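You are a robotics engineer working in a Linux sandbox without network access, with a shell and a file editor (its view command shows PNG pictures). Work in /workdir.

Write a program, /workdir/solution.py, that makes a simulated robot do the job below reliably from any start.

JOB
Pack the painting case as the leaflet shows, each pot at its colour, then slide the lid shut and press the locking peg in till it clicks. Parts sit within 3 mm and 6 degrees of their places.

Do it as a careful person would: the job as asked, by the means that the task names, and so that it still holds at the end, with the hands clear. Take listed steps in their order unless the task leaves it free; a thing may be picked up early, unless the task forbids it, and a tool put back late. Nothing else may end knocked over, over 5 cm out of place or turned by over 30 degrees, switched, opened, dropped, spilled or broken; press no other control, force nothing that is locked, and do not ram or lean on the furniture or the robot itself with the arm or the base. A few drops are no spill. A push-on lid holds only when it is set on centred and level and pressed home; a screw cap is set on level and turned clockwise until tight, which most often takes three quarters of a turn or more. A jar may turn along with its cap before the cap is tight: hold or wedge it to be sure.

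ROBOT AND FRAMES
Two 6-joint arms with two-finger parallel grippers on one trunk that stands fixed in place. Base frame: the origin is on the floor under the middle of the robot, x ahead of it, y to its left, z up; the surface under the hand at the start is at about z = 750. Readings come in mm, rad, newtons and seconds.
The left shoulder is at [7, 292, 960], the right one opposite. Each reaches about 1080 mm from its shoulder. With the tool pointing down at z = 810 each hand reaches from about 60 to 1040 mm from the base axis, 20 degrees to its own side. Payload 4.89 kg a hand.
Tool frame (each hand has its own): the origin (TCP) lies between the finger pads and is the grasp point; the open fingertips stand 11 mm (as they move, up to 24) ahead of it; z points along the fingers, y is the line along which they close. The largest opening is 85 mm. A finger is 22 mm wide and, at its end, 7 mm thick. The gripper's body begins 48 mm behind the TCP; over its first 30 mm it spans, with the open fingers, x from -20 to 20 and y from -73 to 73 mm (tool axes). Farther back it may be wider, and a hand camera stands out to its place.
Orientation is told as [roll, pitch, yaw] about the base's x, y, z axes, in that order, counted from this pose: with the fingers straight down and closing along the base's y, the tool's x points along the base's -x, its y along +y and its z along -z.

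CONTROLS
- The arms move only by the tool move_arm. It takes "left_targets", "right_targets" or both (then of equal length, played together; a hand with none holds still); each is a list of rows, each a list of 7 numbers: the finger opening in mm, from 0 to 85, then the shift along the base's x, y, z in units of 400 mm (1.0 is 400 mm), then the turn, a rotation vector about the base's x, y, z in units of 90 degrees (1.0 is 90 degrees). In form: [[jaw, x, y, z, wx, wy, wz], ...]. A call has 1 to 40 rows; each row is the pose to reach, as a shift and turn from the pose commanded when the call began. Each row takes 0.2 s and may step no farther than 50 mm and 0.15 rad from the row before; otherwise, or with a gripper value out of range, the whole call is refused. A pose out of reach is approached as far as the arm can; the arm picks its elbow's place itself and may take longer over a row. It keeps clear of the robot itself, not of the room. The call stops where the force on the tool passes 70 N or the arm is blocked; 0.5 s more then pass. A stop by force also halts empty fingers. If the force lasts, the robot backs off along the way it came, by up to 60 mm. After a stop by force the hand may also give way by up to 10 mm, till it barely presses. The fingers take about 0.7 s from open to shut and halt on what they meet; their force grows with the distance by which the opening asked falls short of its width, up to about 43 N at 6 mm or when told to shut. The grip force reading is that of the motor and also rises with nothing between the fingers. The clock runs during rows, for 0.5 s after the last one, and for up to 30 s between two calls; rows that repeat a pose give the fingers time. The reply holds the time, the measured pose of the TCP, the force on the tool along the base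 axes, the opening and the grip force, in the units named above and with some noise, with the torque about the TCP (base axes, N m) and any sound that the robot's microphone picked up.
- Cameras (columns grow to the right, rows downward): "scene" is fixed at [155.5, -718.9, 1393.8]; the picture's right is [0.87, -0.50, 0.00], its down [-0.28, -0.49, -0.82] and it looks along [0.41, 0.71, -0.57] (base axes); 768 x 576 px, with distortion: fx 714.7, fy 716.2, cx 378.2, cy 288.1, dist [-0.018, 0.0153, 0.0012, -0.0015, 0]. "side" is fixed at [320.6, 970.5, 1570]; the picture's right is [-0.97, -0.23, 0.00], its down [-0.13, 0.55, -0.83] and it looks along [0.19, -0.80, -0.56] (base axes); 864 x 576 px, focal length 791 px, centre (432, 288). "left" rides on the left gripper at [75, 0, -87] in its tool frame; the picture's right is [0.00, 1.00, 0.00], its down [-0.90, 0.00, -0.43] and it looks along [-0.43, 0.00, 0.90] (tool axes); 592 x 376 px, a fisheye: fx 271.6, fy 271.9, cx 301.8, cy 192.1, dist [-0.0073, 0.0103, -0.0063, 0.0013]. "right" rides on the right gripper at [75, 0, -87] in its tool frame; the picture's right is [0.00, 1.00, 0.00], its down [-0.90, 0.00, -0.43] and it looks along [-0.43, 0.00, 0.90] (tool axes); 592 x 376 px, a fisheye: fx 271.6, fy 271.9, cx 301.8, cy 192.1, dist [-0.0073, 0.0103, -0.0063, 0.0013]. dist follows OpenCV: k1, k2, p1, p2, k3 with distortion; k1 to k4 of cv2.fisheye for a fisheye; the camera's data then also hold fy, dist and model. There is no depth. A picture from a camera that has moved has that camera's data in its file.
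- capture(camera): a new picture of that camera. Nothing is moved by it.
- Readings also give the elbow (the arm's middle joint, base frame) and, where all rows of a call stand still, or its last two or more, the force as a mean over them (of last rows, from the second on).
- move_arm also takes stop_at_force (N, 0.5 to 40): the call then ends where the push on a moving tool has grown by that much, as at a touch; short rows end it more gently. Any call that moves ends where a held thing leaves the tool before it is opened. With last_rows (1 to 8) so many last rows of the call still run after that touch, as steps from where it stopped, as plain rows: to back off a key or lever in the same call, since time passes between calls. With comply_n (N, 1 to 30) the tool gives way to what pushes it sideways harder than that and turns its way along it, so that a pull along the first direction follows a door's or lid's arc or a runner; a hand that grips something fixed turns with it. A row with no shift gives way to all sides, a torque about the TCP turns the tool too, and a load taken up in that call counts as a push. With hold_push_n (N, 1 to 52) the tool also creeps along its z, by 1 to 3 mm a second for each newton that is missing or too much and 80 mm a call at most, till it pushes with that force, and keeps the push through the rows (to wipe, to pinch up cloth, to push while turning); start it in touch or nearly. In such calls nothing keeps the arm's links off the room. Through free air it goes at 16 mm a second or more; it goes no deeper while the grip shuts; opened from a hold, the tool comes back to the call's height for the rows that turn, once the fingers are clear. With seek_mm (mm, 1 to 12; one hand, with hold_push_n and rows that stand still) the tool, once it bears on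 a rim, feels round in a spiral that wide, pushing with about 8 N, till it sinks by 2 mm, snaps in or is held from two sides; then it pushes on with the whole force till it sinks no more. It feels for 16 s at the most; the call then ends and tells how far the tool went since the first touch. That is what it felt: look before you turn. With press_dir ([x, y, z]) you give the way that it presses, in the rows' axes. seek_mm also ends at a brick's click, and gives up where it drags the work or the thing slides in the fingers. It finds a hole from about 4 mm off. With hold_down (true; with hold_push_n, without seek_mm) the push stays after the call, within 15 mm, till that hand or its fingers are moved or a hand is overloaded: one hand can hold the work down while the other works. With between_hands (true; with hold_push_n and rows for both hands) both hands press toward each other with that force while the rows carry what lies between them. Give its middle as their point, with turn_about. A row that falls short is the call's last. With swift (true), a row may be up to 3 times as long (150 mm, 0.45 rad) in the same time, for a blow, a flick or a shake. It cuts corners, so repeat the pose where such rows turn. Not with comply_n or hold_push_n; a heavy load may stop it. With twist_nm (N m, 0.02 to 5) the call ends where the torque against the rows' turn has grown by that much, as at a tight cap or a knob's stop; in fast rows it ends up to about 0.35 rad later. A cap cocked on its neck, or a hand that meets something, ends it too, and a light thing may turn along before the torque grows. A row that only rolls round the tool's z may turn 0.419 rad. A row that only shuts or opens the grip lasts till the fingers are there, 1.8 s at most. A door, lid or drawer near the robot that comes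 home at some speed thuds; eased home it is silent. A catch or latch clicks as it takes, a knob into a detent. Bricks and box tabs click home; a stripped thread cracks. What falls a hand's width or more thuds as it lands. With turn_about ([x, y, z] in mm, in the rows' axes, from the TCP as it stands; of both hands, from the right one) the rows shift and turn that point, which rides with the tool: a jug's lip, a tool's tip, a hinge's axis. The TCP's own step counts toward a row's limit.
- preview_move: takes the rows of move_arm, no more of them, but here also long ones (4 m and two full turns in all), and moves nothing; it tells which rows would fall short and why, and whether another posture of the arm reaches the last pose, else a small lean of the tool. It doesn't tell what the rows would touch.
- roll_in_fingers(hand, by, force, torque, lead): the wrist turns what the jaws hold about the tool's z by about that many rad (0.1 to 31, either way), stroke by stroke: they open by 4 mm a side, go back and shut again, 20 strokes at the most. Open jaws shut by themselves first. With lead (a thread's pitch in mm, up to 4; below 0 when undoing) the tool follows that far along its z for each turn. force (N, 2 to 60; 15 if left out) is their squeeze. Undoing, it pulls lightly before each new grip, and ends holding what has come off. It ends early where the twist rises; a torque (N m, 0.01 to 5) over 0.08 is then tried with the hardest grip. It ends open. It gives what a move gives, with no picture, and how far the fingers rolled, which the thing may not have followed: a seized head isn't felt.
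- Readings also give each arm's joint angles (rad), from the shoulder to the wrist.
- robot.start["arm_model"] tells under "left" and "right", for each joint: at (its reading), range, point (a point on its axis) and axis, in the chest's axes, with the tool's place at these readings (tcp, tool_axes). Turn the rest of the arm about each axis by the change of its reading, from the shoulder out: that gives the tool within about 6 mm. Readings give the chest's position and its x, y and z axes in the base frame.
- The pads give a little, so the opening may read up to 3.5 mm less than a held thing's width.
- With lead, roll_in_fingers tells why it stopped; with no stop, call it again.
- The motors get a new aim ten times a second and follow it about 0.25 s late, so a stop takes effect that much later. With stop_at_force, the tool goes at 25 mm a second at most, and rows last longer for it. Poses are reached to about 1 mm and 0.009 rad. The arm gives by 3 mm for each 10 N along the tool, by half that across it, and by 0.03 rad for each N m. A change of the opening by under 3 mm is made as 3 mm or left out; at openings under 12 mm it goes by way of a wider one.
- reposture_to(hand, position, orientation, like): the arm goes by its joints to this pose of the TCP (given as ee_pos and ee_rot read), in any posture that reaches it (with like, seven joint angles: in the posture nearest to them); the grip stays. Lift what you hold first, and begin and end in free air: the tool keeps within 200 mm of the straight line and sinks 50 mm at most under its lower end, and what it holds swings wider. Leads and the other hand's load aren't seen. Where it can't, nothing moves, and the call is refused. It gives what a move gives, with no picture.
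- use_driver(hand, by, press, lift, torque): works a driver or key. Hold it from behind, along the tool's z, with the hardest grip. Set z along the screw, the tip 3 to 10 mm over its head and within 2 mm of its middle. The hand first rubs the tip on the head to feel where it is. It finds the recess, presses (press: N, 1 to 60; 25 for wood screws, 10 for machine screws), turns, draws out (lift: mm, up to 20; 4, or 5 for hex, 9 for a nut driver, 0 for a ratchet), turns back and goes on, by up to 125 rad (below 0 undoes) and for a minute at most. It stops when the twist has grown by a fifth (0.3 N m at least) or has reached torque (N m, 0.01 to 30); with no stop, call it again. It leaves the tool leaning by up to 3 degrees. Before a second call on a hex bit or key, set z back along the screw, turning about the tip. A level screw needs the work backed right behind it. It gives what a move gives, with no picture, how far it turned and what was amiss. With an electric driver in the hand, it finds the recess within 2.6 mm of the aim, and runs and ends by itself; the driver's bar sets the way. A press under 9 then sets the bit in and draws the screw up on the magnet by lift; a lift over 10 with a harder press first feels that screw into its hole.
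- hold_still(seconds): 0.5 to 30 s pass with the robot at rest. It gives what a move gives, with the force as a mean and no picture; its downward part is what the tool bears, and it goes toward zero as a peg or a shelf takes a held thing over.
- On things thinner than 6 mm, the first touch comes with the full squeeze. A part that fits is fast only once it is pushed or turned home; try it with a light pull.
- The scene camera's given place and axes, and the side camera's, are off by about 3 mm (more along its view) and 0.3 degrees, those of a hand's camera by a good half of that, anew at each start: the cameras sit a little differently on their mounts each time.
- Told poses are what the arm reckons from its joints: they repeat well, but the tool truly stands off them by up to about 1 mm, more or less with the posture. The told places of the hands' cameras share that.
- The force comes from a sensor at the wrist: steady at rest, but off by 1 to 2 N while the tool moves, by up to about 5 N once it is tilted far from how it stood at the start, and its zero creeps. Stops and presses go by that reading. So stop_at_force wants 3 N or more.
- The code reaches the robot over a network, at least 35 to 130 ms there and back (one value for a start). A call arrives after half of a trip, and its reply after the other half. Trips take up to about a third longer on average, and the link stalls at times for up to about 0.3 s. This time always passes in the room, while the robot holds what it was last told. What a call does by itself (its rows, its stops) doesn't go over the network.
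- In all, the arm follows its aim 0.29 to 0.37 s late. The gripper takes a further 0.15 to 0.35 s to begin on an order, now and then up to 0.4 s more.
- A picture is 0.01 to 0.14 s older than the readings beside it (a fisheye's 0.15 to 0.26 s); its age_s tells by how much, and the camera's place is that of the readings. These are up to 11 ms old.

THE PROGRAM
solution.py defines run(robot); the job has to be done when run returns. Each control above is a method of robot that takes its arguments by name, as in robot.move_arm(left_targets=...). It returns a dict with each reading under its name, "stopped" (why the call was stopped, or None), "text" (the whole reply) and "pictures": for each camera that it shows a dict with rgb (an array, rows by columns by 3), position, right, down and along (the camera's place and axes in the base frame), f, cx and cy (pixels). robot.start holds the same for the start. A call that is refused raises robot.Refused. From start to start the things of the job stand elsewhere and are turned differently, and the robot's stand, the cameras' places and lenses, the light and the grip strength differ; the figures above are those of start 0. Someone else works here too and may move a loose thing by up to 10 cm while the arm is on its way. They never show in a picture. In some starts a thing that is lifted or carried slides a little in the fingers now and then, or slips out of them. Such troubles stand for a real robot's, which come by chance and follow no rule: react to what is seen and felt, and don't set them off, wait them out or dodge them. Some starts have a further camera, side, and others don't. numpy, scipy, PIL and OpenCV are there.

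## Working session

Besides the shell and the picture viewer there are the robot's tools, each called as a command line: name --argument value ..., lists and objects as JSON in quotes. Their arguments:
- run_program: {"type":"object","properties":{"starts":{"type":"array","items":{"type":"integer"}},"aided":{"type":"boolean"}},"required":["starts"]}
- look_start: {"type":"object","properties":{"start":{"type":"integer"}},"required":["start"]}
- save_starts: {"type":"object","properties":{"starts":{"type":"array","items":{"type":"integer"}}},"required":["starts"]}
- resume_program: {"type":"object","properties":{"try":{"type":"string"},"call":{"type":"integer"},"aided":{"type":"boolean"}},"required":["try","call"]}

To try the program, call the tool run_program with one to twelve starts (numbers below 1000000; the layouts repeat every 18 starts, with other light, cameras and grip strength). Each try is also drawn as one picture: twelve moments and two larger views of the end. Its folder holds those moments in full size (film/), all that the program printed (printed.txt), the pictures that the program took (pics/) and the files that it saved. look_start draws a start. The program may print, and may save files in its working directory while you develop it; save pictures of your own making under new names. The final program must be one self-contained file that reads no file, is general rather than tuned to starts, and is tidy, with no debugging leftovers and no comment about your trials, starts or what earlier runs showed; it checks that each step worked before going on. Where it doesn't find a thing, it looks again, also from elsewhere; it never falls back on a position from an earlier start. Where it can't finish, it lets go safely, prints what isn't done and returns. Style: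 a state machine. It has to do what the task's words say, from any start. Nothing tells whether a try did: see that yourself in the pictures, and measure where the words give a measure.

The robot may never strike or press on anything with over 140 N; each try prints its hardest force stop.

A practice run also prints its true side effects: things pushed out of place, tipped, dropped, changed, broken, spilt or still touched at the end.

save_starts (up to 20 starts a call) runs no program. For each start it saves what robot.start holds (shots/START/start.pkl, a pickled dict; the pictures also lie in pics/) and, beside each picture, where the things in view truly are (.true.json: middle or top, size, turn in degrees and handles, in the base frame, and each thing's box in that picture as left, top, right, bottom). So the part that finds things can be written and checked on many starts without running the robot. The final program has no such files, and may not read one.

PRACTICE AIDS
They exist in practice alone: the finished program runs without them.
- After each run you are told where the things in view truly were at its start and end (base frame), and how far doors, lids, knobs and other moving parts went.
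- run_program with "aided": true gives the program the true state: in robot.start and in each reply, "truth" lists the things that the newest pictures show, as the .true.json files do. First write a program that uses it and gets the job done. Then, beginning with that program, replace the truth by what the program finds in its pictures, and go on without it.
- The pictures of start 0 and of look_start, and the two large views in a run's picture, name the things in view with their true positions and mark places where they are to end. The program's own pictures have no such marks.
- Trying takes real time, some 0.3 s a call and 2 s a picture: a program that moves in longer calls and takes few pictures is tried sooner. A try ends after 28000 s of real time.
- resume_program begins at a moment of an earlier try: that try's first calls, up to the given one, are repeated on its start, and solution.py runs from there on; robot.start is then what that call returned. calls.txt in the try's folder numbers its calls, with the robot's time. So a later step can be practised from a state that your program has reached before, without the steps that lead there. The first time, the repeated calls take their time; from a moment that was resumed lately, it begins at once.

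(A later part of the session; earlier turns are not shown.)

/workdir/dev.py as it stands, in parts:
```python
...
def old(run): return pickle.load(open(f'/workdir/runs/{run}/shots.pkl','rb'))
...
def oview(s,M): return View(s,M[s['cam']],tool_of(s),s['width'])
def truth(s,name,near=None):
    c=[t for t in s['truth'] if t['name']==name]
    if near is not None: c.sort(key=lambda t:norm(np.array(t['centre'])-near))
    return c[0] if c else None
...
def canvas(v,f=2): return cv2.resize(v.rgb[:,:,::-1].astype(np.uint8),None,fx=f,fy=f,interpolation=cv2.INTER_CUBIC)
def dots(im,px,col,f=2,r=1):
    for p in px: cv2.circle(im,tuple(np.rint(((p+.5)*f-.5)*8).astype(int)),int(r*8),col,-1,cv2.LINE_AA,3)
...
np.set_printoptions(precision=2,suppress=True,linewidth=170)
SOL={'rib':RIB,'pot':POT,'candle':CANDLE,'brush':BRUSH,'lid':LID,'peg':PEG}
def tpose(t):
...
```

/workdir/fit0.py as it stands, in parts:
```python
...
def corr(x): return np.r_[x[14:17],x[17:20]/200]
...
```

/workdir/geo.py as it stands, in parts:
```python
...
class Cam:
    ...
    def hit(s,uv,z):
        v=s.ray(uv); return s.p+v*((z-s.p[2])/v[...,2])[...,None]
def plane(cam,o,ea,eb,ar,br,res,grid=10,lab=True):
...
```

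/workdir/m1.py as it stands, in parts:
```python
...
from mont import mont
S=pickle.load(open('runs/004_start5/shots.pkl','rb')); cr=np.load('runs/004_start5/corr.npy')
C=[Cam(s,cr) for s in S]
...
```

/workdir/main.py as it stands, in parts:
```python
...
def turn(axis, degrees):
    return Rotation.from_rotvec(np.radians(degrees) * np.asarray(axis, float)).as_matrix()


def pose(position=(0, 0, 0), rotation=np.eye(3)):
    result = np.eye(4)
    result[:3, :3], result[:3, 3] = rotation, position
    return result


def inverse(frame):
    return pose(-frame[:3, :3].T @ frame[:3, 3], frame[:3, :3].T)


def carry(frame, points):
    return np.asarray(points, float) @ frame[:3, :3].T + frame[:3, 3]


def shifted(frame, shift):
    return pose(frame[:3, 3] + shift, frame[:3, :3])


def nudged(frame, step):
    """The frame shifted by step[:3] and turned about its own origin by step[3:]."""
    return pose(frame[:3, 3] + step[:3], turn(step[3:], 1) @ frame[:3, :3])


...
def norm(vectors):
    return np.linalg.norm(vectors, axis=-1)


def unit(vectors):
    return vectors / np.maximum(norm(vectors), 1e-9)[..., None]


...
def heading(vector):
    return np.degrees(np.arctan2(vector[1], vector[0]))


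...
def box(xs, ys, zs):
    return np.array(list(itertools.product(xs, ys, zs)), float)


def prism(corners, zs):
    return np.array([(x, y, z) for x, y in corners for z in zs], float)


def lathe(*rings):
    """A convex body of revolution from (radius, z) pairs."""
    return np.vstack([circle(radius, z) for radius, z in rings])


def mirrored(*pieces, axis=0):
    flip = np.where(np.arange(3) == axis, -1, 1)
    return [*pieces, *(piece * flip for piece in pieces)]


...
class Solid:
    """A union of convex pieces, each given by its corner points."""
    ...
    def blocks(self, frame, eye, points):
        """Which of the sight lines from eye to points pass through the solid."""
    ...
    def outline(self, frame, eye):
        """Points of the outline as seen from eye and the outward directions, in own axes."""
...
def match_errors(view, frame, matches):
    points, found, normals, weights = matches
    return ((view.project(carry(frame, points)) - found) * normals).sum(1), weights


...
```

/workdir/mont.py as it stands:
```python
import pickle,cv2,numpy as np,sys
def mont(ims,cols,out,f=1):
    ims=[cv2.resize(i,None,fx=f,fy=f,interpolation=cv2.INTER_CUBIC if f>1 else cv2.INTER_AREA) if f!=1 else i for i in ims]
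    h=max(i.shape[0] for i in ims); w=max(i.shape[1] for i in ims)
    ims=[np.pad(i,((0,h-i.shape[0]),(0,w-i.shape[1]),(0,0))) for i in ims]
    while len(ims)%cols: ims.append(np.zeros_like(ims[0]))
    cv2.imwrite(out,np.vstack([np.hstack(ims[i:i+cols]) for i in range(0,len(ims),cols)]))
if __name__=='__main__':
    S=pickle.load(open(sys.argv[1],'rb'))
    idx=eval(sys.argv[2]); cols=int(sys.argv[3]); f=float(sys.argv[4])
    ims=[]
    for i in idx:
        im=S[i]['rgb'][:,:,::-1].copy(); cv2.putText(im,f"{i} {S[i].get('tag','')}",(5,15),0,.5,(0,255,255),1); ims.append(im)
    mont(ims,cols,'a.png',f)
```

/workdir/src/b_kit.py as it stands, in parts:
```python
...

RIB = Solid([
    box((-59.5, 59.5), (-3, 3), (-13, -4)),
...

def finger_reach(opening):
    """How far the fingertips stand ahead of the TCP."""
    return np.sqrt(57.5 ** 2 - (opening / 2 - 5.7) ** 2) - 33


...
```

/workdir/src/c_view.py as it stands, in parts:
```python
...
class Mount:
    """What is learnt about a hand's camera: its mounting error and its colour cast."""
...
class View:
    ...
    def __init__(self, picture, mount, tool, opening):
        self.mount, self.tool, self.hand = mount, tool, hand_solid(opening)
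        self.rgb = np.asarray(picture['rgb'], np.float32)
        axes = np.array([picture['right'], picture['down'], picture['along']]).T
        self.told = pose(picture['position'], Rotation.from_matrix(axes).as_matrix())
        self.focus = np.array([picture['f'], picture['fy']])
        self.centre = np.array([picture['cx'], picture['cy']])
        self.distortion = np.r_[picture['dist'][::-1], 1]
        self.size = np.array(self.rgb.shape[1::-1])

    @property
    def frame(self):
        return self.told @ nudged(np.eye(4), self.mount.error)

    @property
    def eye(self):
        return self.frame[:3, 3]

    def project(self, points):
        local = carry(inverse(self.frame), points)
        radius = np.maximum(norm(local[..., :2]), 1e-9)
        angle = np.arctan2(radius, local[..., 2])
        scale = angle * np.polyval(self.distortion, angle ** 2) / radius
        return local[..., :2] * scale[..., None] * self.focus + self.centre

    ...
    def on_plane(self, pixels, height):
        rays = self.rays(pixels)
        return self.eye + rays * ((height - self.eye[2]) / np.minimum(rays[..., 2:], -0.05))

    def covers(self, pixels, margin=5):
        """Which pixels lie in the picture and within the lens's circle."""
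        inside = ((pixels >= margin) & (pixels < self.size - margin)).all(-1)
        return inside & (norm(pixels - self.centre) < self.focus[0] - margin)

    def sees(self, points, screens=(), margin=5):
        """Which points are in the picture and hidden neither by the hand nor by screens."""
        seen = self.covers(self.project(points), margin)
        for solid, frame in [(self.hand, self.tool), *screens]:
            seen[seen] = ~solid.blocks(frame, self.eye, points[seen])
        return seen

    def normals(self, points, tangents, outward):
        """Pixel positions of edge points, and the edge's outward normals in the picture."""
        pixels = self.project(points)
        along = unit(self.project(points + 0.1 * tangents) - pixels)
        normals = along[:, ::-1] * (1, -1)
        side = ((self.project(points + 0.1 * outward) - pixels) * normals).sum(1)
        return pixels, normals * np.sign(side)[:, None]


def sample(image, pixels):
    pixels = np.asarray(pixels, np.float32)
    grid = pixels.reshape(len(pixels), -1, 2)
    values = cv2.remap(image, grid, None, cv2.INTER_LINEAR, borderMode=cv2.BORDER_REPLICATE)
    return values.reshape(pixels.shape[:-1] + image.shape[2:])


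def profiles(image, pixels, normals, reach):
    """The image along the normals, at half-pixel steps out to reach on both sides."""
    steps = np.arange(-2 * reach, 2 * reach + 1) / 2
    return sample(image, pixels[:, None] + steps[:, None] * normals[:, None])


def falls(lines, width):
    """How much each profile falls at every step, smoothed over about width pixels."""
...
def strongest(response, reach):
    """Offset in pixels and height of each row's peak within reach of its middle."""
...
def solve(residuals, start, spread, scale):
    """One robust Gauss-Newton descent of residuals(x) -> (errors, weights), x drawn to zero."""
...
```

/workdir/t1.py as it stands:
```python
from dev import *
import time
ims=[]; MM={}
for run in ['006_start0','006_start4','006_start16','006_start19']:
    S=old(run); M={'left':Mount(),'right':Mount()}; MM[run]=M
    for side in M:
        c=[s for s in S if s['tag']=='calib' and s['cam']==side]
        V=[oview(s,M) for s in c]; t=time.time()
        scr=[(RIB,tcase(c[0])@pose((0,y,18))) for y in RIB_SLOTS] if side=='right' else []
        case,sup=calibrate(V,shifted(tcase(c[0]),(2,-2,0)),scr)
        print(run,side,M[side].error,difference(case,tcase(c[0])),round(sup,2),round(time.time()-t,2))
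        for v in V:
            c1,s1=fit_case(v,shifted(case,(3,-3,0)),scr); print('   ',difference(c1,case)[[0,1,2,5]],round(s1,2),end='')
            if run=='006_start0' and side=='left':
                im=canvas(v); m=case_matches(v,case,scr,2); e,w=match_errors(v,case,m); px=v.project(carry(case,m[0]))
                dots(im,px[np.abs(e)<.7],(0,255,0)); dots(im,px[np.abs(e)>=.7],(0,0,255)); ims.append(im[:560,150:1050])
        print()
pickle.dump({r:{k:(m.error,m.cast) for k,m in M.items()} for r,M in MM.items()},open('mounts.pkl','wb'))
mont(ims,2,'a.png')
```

```bash
cd /workdir && python3 - <<'EOF'
s=open('src/b_kit.py').read()
i=s.index("RIB = Solid(["); j=s.index("def finger_reach")
s=s[:i]+'''
@dataclass
class Kind:
    """A kind of part. Own axes: z up, or along a round part; the origin in its middle."""
    name: str
    body: Solid                 # what has the part's colour
    rests: list                 # (rotation, height of the origin) for each way it may rest
    round: bool = False
    long_axis: np.ndarray = None
    plain: Solid = None         # pieces of another colour that stick out of the body
    marks: Solid = None         # pieces of another colour that are seen against the body

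    def __post_init__(self):
        self.whole = Solid([piece for solid in (self.body, self.plain, self.marks) if solid
                            for piece in solid.pieces], spacing=4)


LYING, UPSIDE_DOWN = turn(Y, 90), turn(X, 180)
RIB = Kind('rib', Solid([
    box((-59.5, 59.5), (-3, 3), (-13, -4)),
    box((-23.3, 23.3), (-3, 3), (-13, 3.5)),
    *mirrored(box((46.7, 59.5), (-3, 3), (-13, 13)), box((5.2, 23.3), (-3, 3), (-13, 13)))]),
    [(np.eye(3), 13), (UPSIDE_DOWN, 13), (turn(X, 90), 3)], long_axis=X)
POT = Kind('pot', Solid([lathe((13, -15.5), (13, 7.5)), lathe((14, 7.5), (14, 15.5))]),
           [(np.eye(3), 15.5), (UPSIDE_DOWN, 15.5), (LYING, 13.5)], round=True)
CANDLE = Kind('candle', Solid([lathe((11, 66), (11, -30), (2.5, -55)), lathe((1, -55), (1, -65))]),
              [(LYING, 15)], round=True, long_axis=Z)
BRUSH = Kind('brush', Solid([lathe((4.5, 69), (4.5, -36))]), [(LYING, 11)], round=True,
             long_axis=Z, plain=Solid([lathe((4, -36), (3.3, -54), (0.5, -69))]))
LID = Kind('lid', Solid([prism([(62.5, -121), (62.5, 113), (58.5, 121), (-58.5, 121),
                                (-62.5, 113), (-62.5, -121)], (-2, 2))], spacing=4),
           [(turn(Z, -90), 8)], long_axis=Y,
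           marks=Solid([box((-7, 7), (-72.5, -12.5), (2, 18)),
                        lathe((3.75, 2), (3.75, 2.1)) + (0, -114, 0)]))
PEG = Kind('peg', Solid([lathe((7.5, 0), (7.5, 16)), lathe((3, -16), (3, 0))], spacing=1.2),
           [(np.eye(3), 16), (UPSIDE_DOWN, 16), (LYING, 7.5)], round=True)

# Ranges of hue, saturation and brightness (the board's is 1), once the board is made grey.
TINTS = {'red': ((-14, 14), (0.48, 2), (0.25, 9)),
         'green': ((85, 170), (0.28, 2), (0.2, 9)),
         'blue': ((195, 245), (0.25, 2), (0.2, 9)),
         'yellow': ((36, 64), (0.58, 2), (0.4, 9)),
         'brass': ((35, 64), (0.55, 2), (0.25, 9)),
         'purple': ((255, 295), (0.22, 2), (0.2, 9)),
         'pink': ((-62, -2), (0.11, 0.5), (0.5, 9)),
         'brown': ((8, 28.5), (0.24, 2), (0.15, 1.45)),
         'white': ((-999, 999), (-1, 0.17), (1.38, 9))}


'''+s[j:]
open('src/b_kit.py','w').write(s)

s=open('src/c_view.py').read()
s=s.replace("""        self.size = np.array(self.rgb.shape[1::-1])
""","""        self.size = np.array(self.rgb.shape[1::-1])
        self.tints = {}
        balanced = cv2.GaussianBlur(self.rgb, (0, 0), 0.8) / mount.cast.astype(np.float32)
        hue, saturation, value = cv2.split(cv2.cvtColor(balanced, cv2.COLOR_RGB2HSV))
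        grey = ((saturation < 0.1) & (value > 70) & (value < 200))[:int(self.centre[1])]
        level = np.median(value[:len(grey)][grey]) if grey.sum() > 2000 else 125
        self.colour = (hue, saturation, value / min(level, 170))
""")
s=s.replace("""    def normals(self""","""    def mask(self, solid, frame, margin=2):
        \"\"\"The pixels that a solid covers.\"\"\"
        mask = np.zeros(self.rgb.shape[:2], np.uint8)
        for piece in solid.pieces:
            corners = carry(frame, piece)
            between = (corners[:8, None] + corners[None, -8:]).reshape(-1, 3) / 2
            hull = cv2.convexHull(np.rint(self.project(np.vstack([corners, between])))
                                  .astype(np.int32))
            cv2.fillConvexPoly(mask, hull, 1)
        return cv2.dilate(mask, np.ones((2 * margin + 1,) * 2)) > 0

    def tint(self, name):
        \"\"\"How well each pixel matches a colour, from 0 to 1.\"\"\"
        if name not in self.tints:
            hue, saturation, brightness = self.colour
            middle = np.mean(TINTS[name][0])
            channels = ((hue - middle + 180) % 360 - 180 + middle, saturation, brightness)
            share = 1
            for values, (low, high), soft in zip(channels, TINTS[name], (5, 0.1, 0.25)):
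                share = share * np.clip(np.minimum(values - low, high - values) / soft + 0.5, 0, 1)
            self.tints[name] = share.astype(np.float32)
        return self.tints[name]

    def normals(self""")
open('src/c_view.py','w').write(s)

s=open('dev.py').read()
s=s.replace("SOL={'rib':RIB,'pot':POT,'candle':CANDLE,'brush':BRUSH,'lid':LID,'peg':PEG}","KIND={'rib':RIB,'pot':POT,'candle':CANDLE,'brush':BRUSH,'lid':LID,'peg':PEG}; SOL={k:v.whole for k,v in KIND.items()}")
s+='''
def tint_of(name): 
    k=name.split()[-1]; return name.split()[0] if k=='pot' else {'rib':'brown','candle':'white','brush':'purple','lid':'pink','peg':'brass'}[k]
def draw(im,v,kind,tint,frame,screens=(),f=2):
    m=outline_matches(v,kind,tint,frame,screens,2,True); e,w=match_errors(v,frame,m); px=v.project(carry(frame,m[0]))
    dots(im,px[w<.3],(255,0,0),f,.8); dots(im,px[(np.abs(e)<.7)&(w>=.3)],(0,255,0),f,.8); dots(im,px[(np.abs(e)>=.7)&(w>=.3)],(0,0,255),f,.8); return px
def crop(im,px,f=2,size=(300,300)):
    c=(px.min(0)+px.max(0))/2*f; r=max((px.max(0)-px.min(0)).max()*f/2+20,50); k=size[0]/2/r
    return cv2.warpAffine(im,np.array([[k,0,size[0]/2-k*c[0]],[0,k,size[1]/2-k*c[1]]]),size,flags=cv2.INTER_LINEAR)
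'''
open('dev.py','w').write(s)
for f in('t1.py',):
    s=open(f).read().replace("(RIB,","(RIB.whole,"); open(f,'w').write(s)
EOF
cat > src/f_parts.py <<'EOF'
# ---------------------------------------------------------------------------------------------
# Finding the parts
# ---------------------------------------------------------------------------------------------


def part_outline(kind, frame, eye):
    """Outline points and outward directions in own axes, and on which side the colour lies."""
    own_eye, rows = carry(inverse(frame), eye), []
    for solid, side in ((kind.body, 1), (kind.plain, 0), (kind.marks, -1)):
        if solid:
            points, outward = solid.outline(frame, eye)
            probes = points + 0.5 * outward + 0.7 * unit(own_eye - points)
            shown = ~kind.whole.blocks(np.eye(4), own_eye, probes)
            rows.append((points[shown], outward[shown], np.full(shown.sum(), side)))
    return [np.concatenate(column) for column in zip(*rows)]


def outline_matches(view, kind, tint, frame, screens, reach, fine):
    """Where the picture shows the outline: by the part's colour, or finely by any contrast."""
    points, outward, sides = part_outline(kind, frame, view.eye)
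    placed, outward = carry(frame, points), outward @ frame[:3, :3].T
    sight = unit(placed - view.eye)
    seen = view.sees(placed + 1.2 * outward - 2 * sight, screens)
    seen[seen] = view.sees((placed - outward - 2 * sight)[seen], screens)
    if not seen.any():
        return points[:0], np.zeros((0, 2)), np.zeros((0, 2)), np.zeros(0)
    points, placed, outward, sides = points[seen], placed[seen], outward[seen], sides[seen]
    pixels, normals = view.normals(placed, np.cross(outward, sight[seen]), outward)
    if fine:
        colours = profiles(view.rgb, pixels, normals, reach + 3)
        middle = colours.shape[1] // 2
        contrast = colours[:, middle - 6:middle - 1].mean(1) - colours[:, middle + 2:middle + 7].mean(1)
        offsets, heights = strongest(falls((colours * unit(contrast)[:, None]).sum(2), 1), reach)
        weights = np.clip(heights / 25 - 0.15, 0, 1)
    else:
        shares = profiles(view.tint(tint), pixels, normals, reach + 5) * sides[:, None]
        offsets, heights = strongest(falls(shares, 2), reach)
        weights = np.clip(heights / 0.5, 0, 1)
    return points, pixels + offsets[:, None] * normals, normals, weights


def colour_fill(view, kind, tint, frame, screens):
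    """How much of the part's colour the picture shows just inside the outline."""
    points, outward, sides = part_outline(kind, frame, view.eye)
    probes = carry(frame, (points - 2 * outward)[sides > 0])
    probes = probes[view.sees(probes + 3 * unit(view.eye - probes), screens)]
    return sample(view.tint(tint), view.project(probes)).mean() if len(probes) > 5 else 0.0


def fit_part(views, kind, tint, guess, spread, screens=(), reaches=(8, 4), axes=np.eye(3)):
    """The part's pose near a guess and how well it fits, from 0 to 1.

    spread tells how far the pose may stray along and about the given axes.
    """
    def placed(x):
        return nudged(guess, np.r_[axes @ x[:3], axes @ x[3:]])

    def errors(x):
        return np.hstack([match_errors(view, placed(x), own) for view, own in zip(views, matches)])

    x = np.zeros(6)
    for reach, fine in [(reach, False) for reach in reaches] + [(2, True)] * 2:
        matches = [outline_matches(view, kind, tint, placed(x), screens, reach, fine)
                   for view in views]
        x = solve(errors, x, 1.5 * np.array(spread), 0.7 if fine else reach / 3)
    misses, weights = errors(x)
    if len(misses) < 12:
        return placed(x), 0.0
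    edge = np.mean(np.minimum(2 * weights, 1) / (1 + (misses / 0.9) ** 2))
    fill = min(colour_fill(view, kind, tint, placed(x), screens)
               for view, own in zip(views, matches) if len(own[0]) >= 6)
    return placed(x), edge * min(1.0, fill / 0.45)


def blobs(view, shares):
    """The pixels of each patch of colour, largest first."""
    mask = cv2.morphologyEx((shares > 0.5).astype(np.uint8), cv2.MORPH_OPEN, np.ones((2, 2)))
    mask = cv2.morphologyEx(mask, cv2.MORPH_CLOSE, np.ones((5, 5)))
    _, labels, stats, _ = cv2.connectedComponentsWithStats(mask)
    for index in 1 + np.argsort(-stats[1:, cv2.CC_STAT_AREA]):
        if stats[index, cv2.CC_STAT_AREA] >= 30:
            yield np.argwhere(labels == index)[:, ::-1]


def guesses(view, kind, shares, pixels, floor):
    """Resting poses that could explain a patch of colour, each with its merit."""
    for rotation, height in kind.rests:
        spots = view.on_plane(pixels[::1 + len(pixels) // 1500], floor + height)
        centre = spots.mean(0)
        along = np.r_[np.linalg.eigh(np.cov(spots[:, :2].T))[1][:, 1], 0]
        if kind.long_axis is not None:
            yaws, span = heading(along) + np.array([0, 180]), 48
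        else:
            yaws, span = np.arange(0, 360, 30 if abs(rotation[2, 2]) < 0.5 else 360), 12
        shifts = np.array([a * along + b * np.cross(Z, along) for a, b in
                           itertools.product(np.arange(-span, span + 1, 2), np.arange(-12, 13, 2))])
        for yaw in yaws:
            frame = pose(centre, turn(Z, yaw) @ rotation)
            points, outward, sides = part_outline(kind, frame, view.eye)
            outward = 2.5 * outward * sides[:, None]
            picked = np.flatnonzero(sides)[::1 + len(sides) // 60]
            inner, outer = (sample(shares, view.project(
                carry(frame, (points + side * outward)[picked]) + shifts[:, None])).mean(1)
                for side in (-1, 1))
            best = np.argmax(inner - outer)
            yield (inner - outer)[best], shifted(frame, shifts[best])


EOF
cat > t4.py <<'EOF'
from dev import *
import time
MM=pickle.load(open('mounts.pkl','rb')); ims=[]
CAST={'006_start0':([.98,1,1.02],[.99,1,1.01]),'006_start4':([1,1,.99],[.94,1,1.06]),'006_start16':([.97,1,1.03],[.97,.99,1.04]),'006_start19':([1.06,.99,.95],[.99,1,1.01])}
for run in sys.argv[1:]:
    S=old(run); M={k:Mount() for k in MM[run]}
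    for k in M: M[k].error=MM[run][k][0]; M[k].cast=np.array(CAST[run][k=='right'])
    done=set()
    for i,s in enumerate(S):
        if not s['tag'].startswith('look') or s['tag'] in done: continue
        done.add(s['tag'])
        name=s['tag'][5:]; t=truth(s,name,np.array(s['tcp'])); kind=KIND[name.split()[-1]]; tint=tint_of(name); v=oview(s,M); t0=time.time()
        sh=cv2.GaussianBlur(v.tint(tint)*~v.mask(v.hand,v.tool),(0,0),1.2); c=v.project(np.array(t['centre']))
        B=list(blobs(v,sh)); b=min(B,key=lambda b:norm(b-c).min())
        G=sorted(guesses(v,kind,sh,b,759),key=lambda g:-g[0]); t1=time.time()
        R=[(fit_part([v],kind,tint,g,(20,20,6,3,3,15)),m) for m,g in G[:3]]; R.sort(key=lambda r:-r[0][1]); (f,q),m=R[0]
        print(run,i,name,len(B),len(b),np.array([r[1] for r in R]),np.array([r[0][1] for r in R]),f[:3,3]-t['centre'],f[:3,2],round(t1-t0,2),round(time.time()-t1,2))
        im=canvas(v,3); px=draw(im,v,kind,tint,f,f=3); ims.append(crop(im,px,3,(400,400)))
mont(ims,5,'a.png',.95)
EOF
python3 t4.py 006_start0 006_start4
```

```text
006_start0 3 notched rib 7 1168 [0.81 0.82 0.79] [0.84 0.76 0.73] [0.09 0.22 0.07] [-0.01  0.01  1.  ] 0.08 0.05
006_start0 13 blue paint pot 1 2033 [0.98 0.93 0.7 ] [0.9  0.74 0.53] [-0.72  1.89 -2.39] [-0.01 -0.02  1.  ] 0.04 0.03
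006_start0 16 red paint pot 2 1820 [0.92 0.88 0.66] [0.93 0.72 0.51] [-0.75  2.38 -3.41] [-0. -0.  1.] 0.05 0.03
006_start0 19 yellow paint pot 2 1665 [0.76 0.79 0.54] [0.83 0.71 0.49] [-1.05  2.58 -3.89] [0.01 0.01 1.  ] 0.04 0.03
006_start0 22 green paint pot 1 1945 [0.96 0.92 0.67] [0.91 0.65 0.52] [-1.07  1.46 -2.34] [ 0.01 -0.02  1.  ] 0.04 0.03
006_start0 25 blank candle 3 5156 [0.91 0.68] [0.81 0.63] [0.29 0.42 3.08] [ 0.    1.   -0.06] 0.03 0.03
006_start0 31 kit brush 1 1919 [0.93 0.94] [0.83 0.74] [-0.71  1.06  0.71] [ 0.    1.   -0.05] 0.03 0.03
006_start0 35 sliding lid 2 52155 [0.74 0.44] [0.9  0.63] [-1.21  0.64 -8.63] [0. 0. 1.] 0.03 0.03
006_start0 38 locking peg 1 205 [0.46 0.41 0.35] [0.75 0.55 0.31] [ 2.77 -0.31 -9.66] [-0.04 -0.01  1.  ] 0.03 0.03
006_start4 3 notched rib 7 1775 [0.88 0.9  0.89] [0.86 0.83 0.83] [-0.45  0.22 -6.95] [ 0.09 -0.01 -1.  ] 0.09 0.06
006_start4 13 blue paint pot 1 2066 [0.98 0.93 0.7 ] [0.93 0.67 0.53] [-0.46  0.39 -0.33] [-0. -0.  1.] 0.04 0.03
006_start4 16 red paint pot 2 1867 [0.94 0.9  0.65] [0.93 0.72 0.51] [-0.3   0.58 -0.97] [-0.01 -0.    1.  ] 0.04 0.03
006_start4 19 yellow paint pot 2 852 [0.58 0.63 0.44] [0.93 0.76 0.34] [-0.85  0.26 -0.27] [ 0.01 -0.01  1.  ] 0.04 0.03
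006_start4 22 green paint pot 1 2017 [0.98 0.92 0.68] [0.89 0.71 0.48] [-0.75  1.41 -3.35] [-0.01  0.01  1.  ] 0.04 0.03
006_start4 26 blank candle 5 4817 [0.9  0.66] [0.83 0.62] [-0.25  0.29  0.1 ] [-0.01  1.   -0.06] 0.04 0.03
006_start4 32 kit brush 1 1971 [0.91 0.93] [0.81 0.73] [-0.86 -0.59  2.98] [ 0.    1.   -0.05] 0.03 0.03
006_start4 35 sliding lid 2 52845 [0.65 0.45] [0.91 0.61] [-0.71  0.1  -7.25] [0. 0. 1.] 0.04 0.04
006_start4 38 locking peg 1 266 [0.46 0.45 0.31] [0.54 0.46 0.17] [ 10.48  -0.94 -11.27] [-0.1  -0.04  0.99] 0.04 0.03
```

View /workdir/a.png

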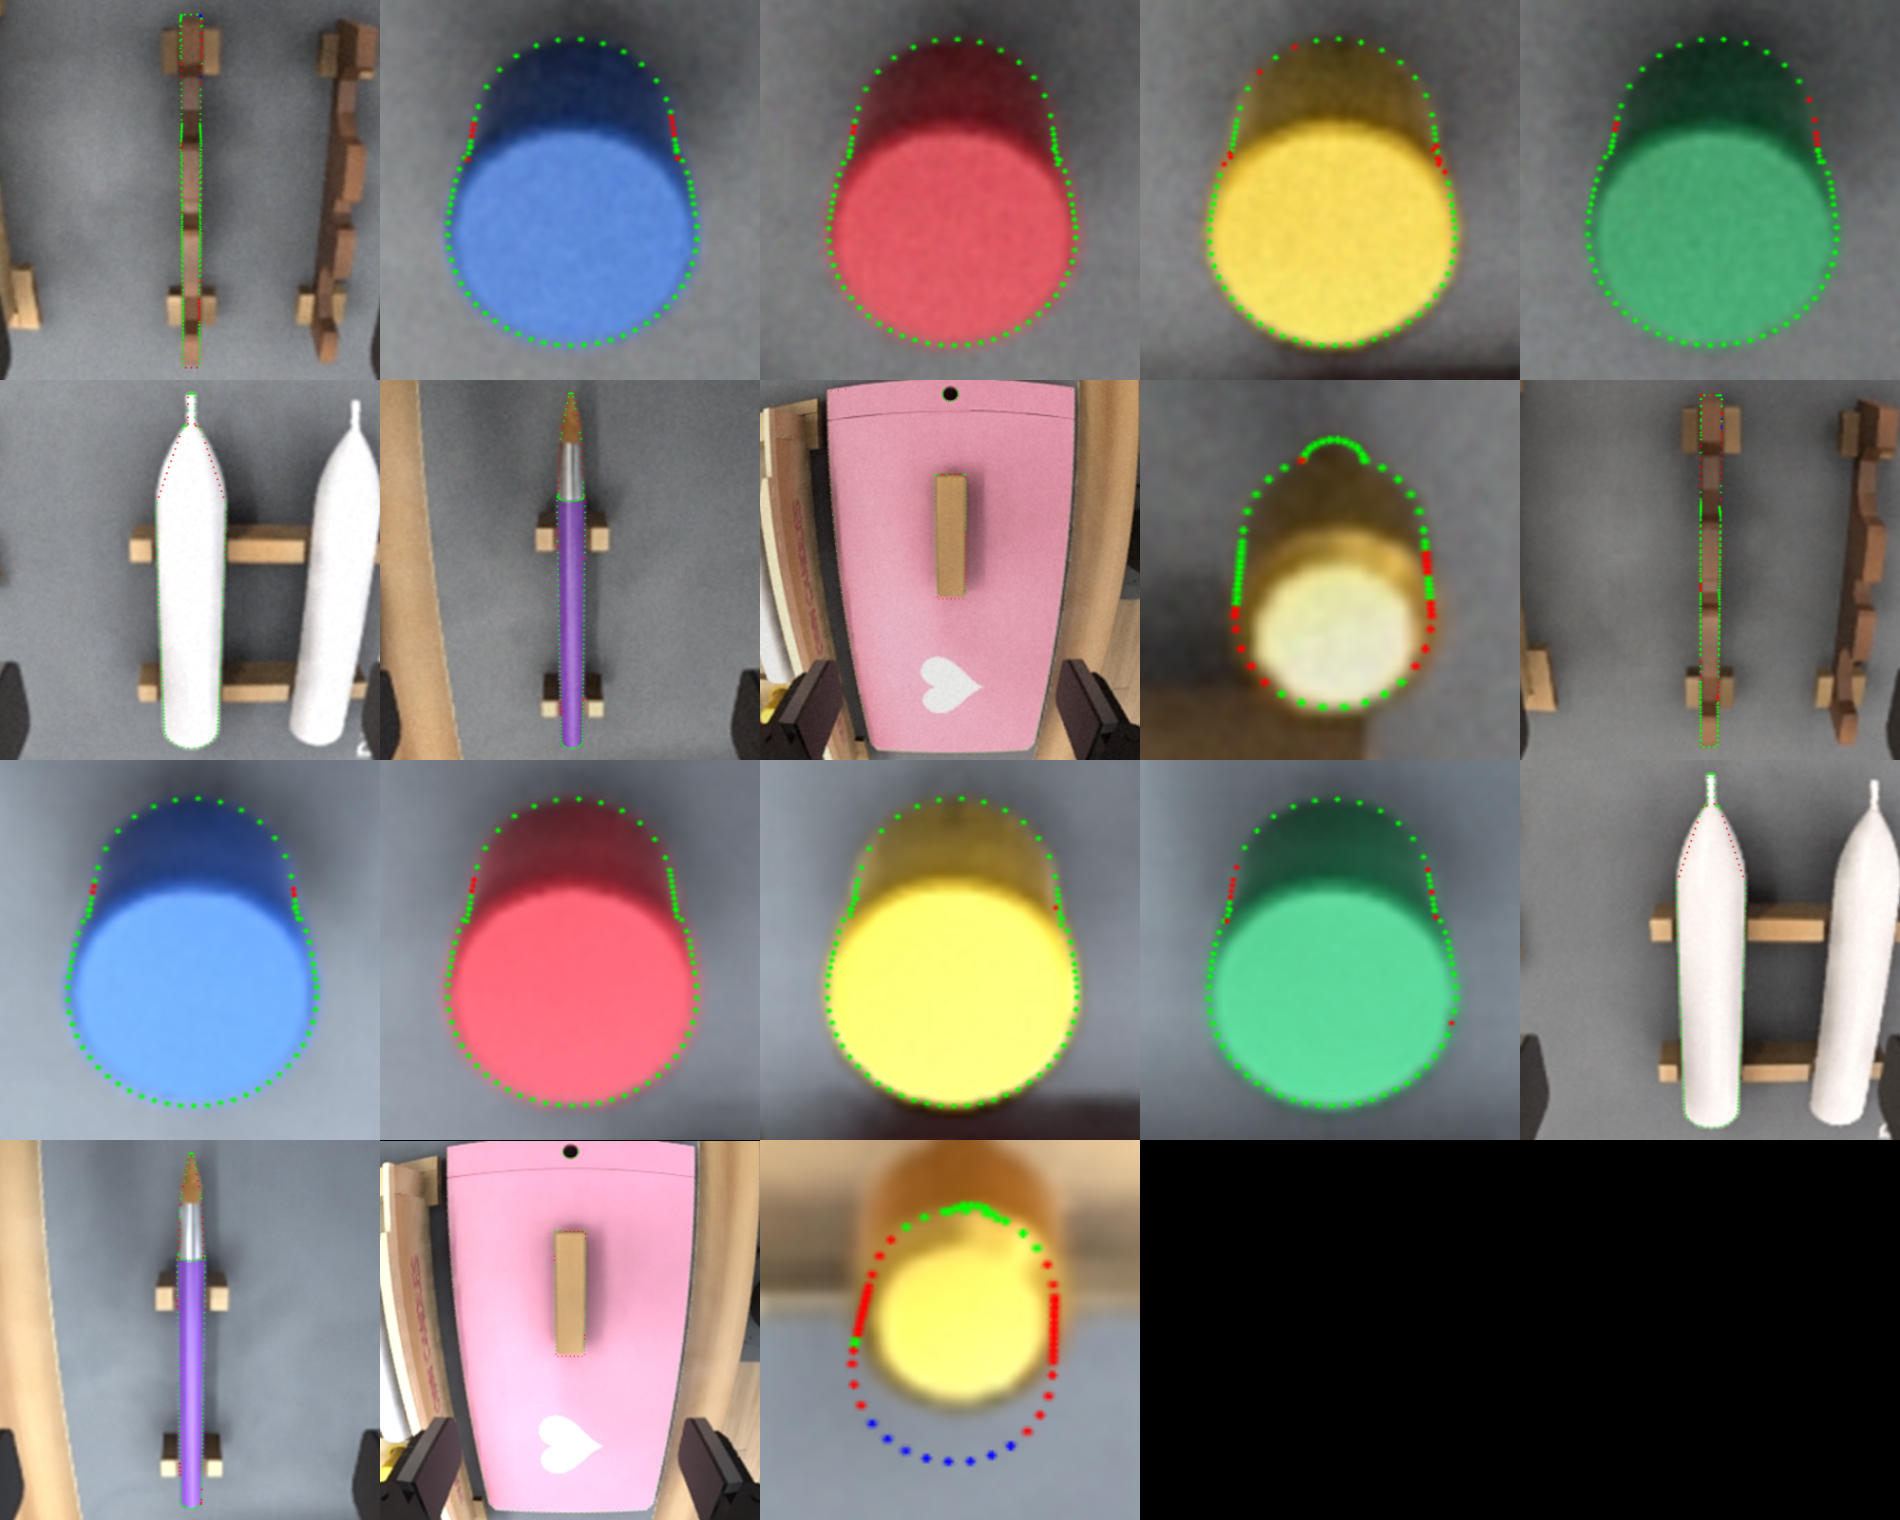

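```bash
cd /workdir && cat > t5.py <<'EOF'
from dev import *
ims=[]
for run in ['006_start0','006_start4','006_start16','006_start19','005_start5']:
    S=old(run); M={k:Mount() for k in('left','right')}
    for i,s in enumerate(S):
        t=truth(s,'locking peg')
        if not t or not('peg' in s['tag'] or 'survey' in s['tag']): continue
        v=oview(s,M); c=v.project(np.array(t['centre'])); im=canvas(v,4)
        k=crop(im,np.array([c-32,c+32]),4,(270,270)); cv2.putText(k,f"{run[9:]}#{i} {s['tag'][:6]} t{t['tilt']}",(3,14),0,.5,(0,255,0)); ims.append(k)
S=old('004_start5'); im=S[39]['rgb'][:,:,::-1]; cv2.imwrite('b.png',im)
mont(ims,7,'a.png')
EOF
python3 t5.py
```

```text
(no output)
```

View /workdir/a.png

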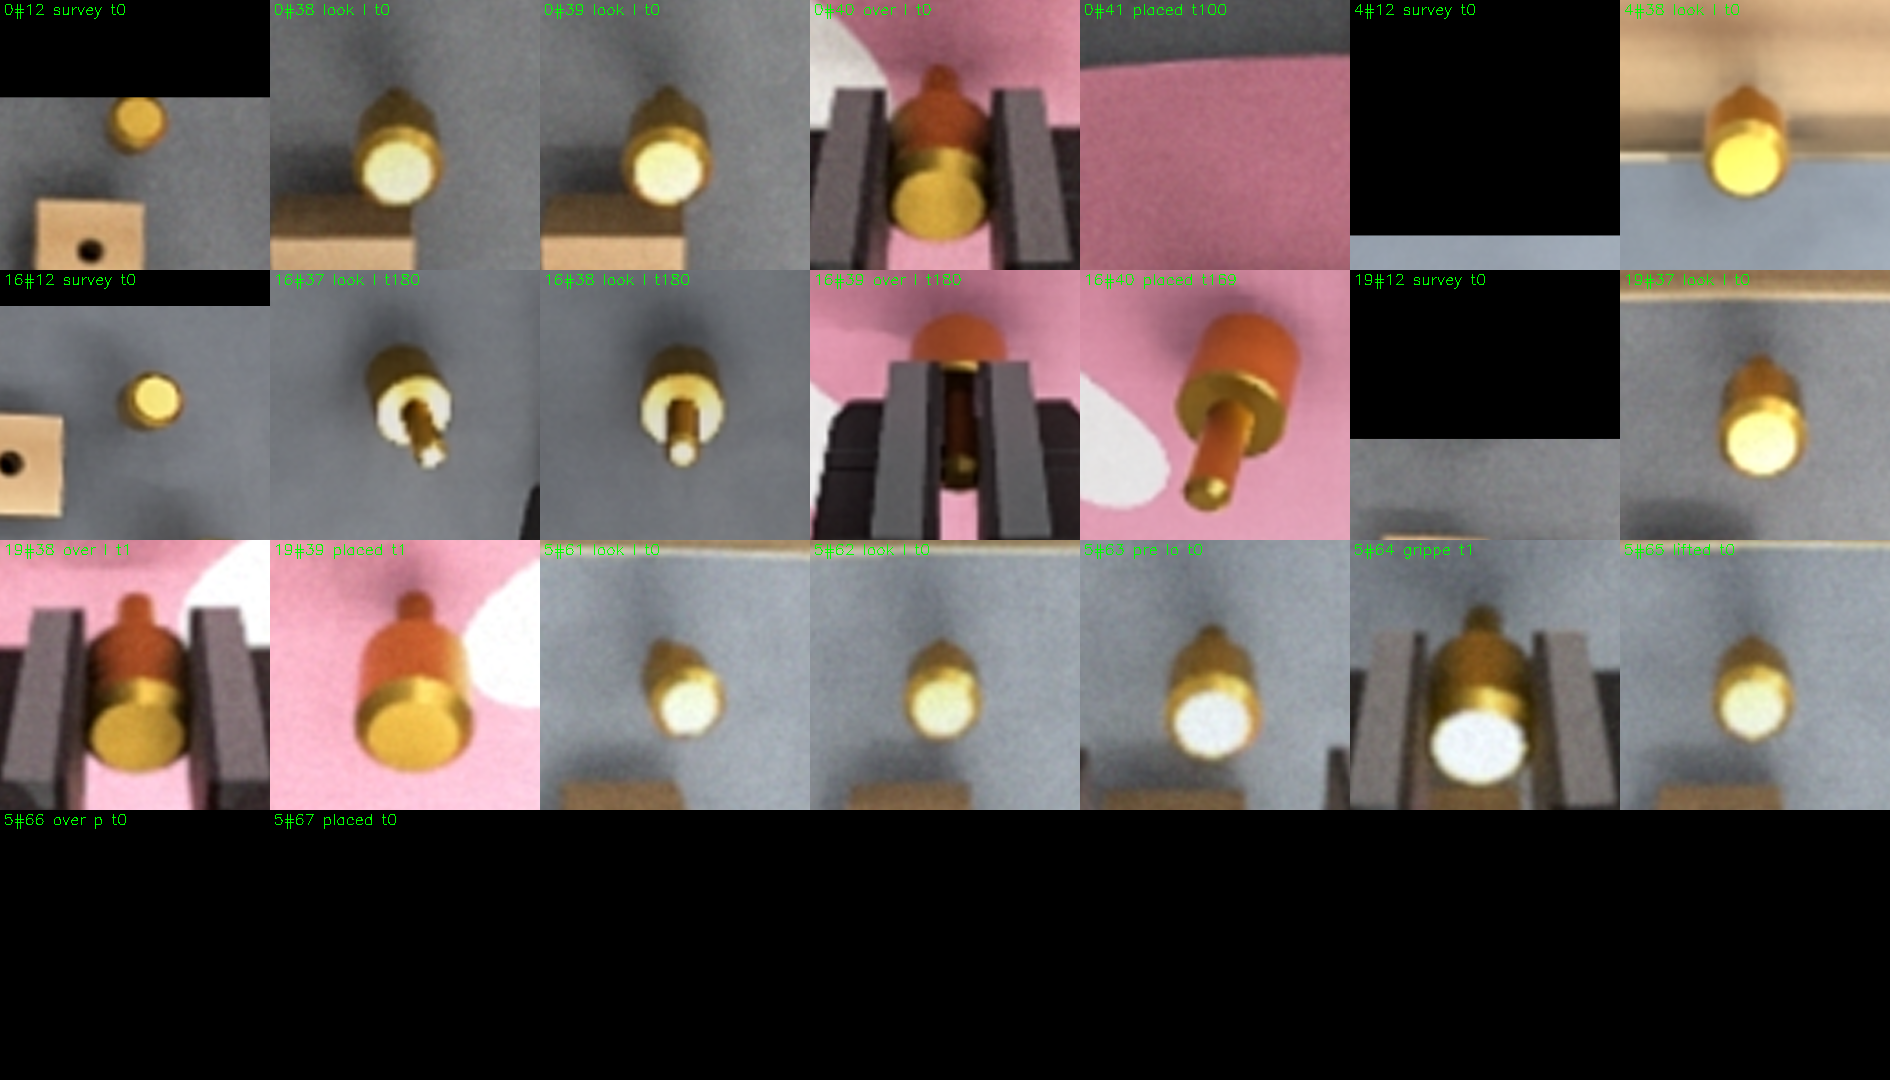

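```bash
cd /workdir && cat > t6.py <<'EOF'
from dev import *
import geo
MM=pickle.load(open('mounts.pkl','rb'))
def cam(run,i):
    s=old(run)[i]; e=MM[run][s['cam']][0]; return geo.Cam(s,np.r_[e[:3],np.radians(e[3:])]),s
c,s=cam('006_start0',25); t=truth(s,'blank candle',np.array(s['tcp'])); print(t['centre'])
a=geo.plane(c,t['centre'],(0,1,0),(1,0,0),(-72,72),(-14,14),12,5)
c,s=cam('006_start0',32); t=truth(s,'kit brush'); print(t['centre'])
b=geo.plane(c,np.array(t['centre'])+[0,0,.5],(0,1,0),(1,0,0),(-72,72),(-9,9),12,5)
S=old('004_start5'); cr=np.load('runs/002_start5/corr.npy'); c=geo.Cam(S[39]); t=truth(S[39],'locking peg') if S[39].get('truth') else {'centre':[469,-210,775]}; print(t)
p=geo.plane(c,t['centre'],unit(np.cross(np.array(t['centre'])-c.p,Z)),(0,0,1),(-22,22),(-22,22),12,4)
c,s=cam('006_start0',41); P=c.hit(np.array([228.,181.]),815); q=geo.plane(c,P,(0,1,0),(-1,0,0),(-24,24),(-22,22),12,4)
c=geo.Cam(S[31]); 
mont([p,q],2,'b.png'); mont([a,b,cv2.imread('b.png')],1,'a.png')
EOF
python3 t6.py
```

```text
[549.0, 179.0, 778.0]
[734.0, -314.0, 777.0]
{'centre': [469, -210, 775]}
```

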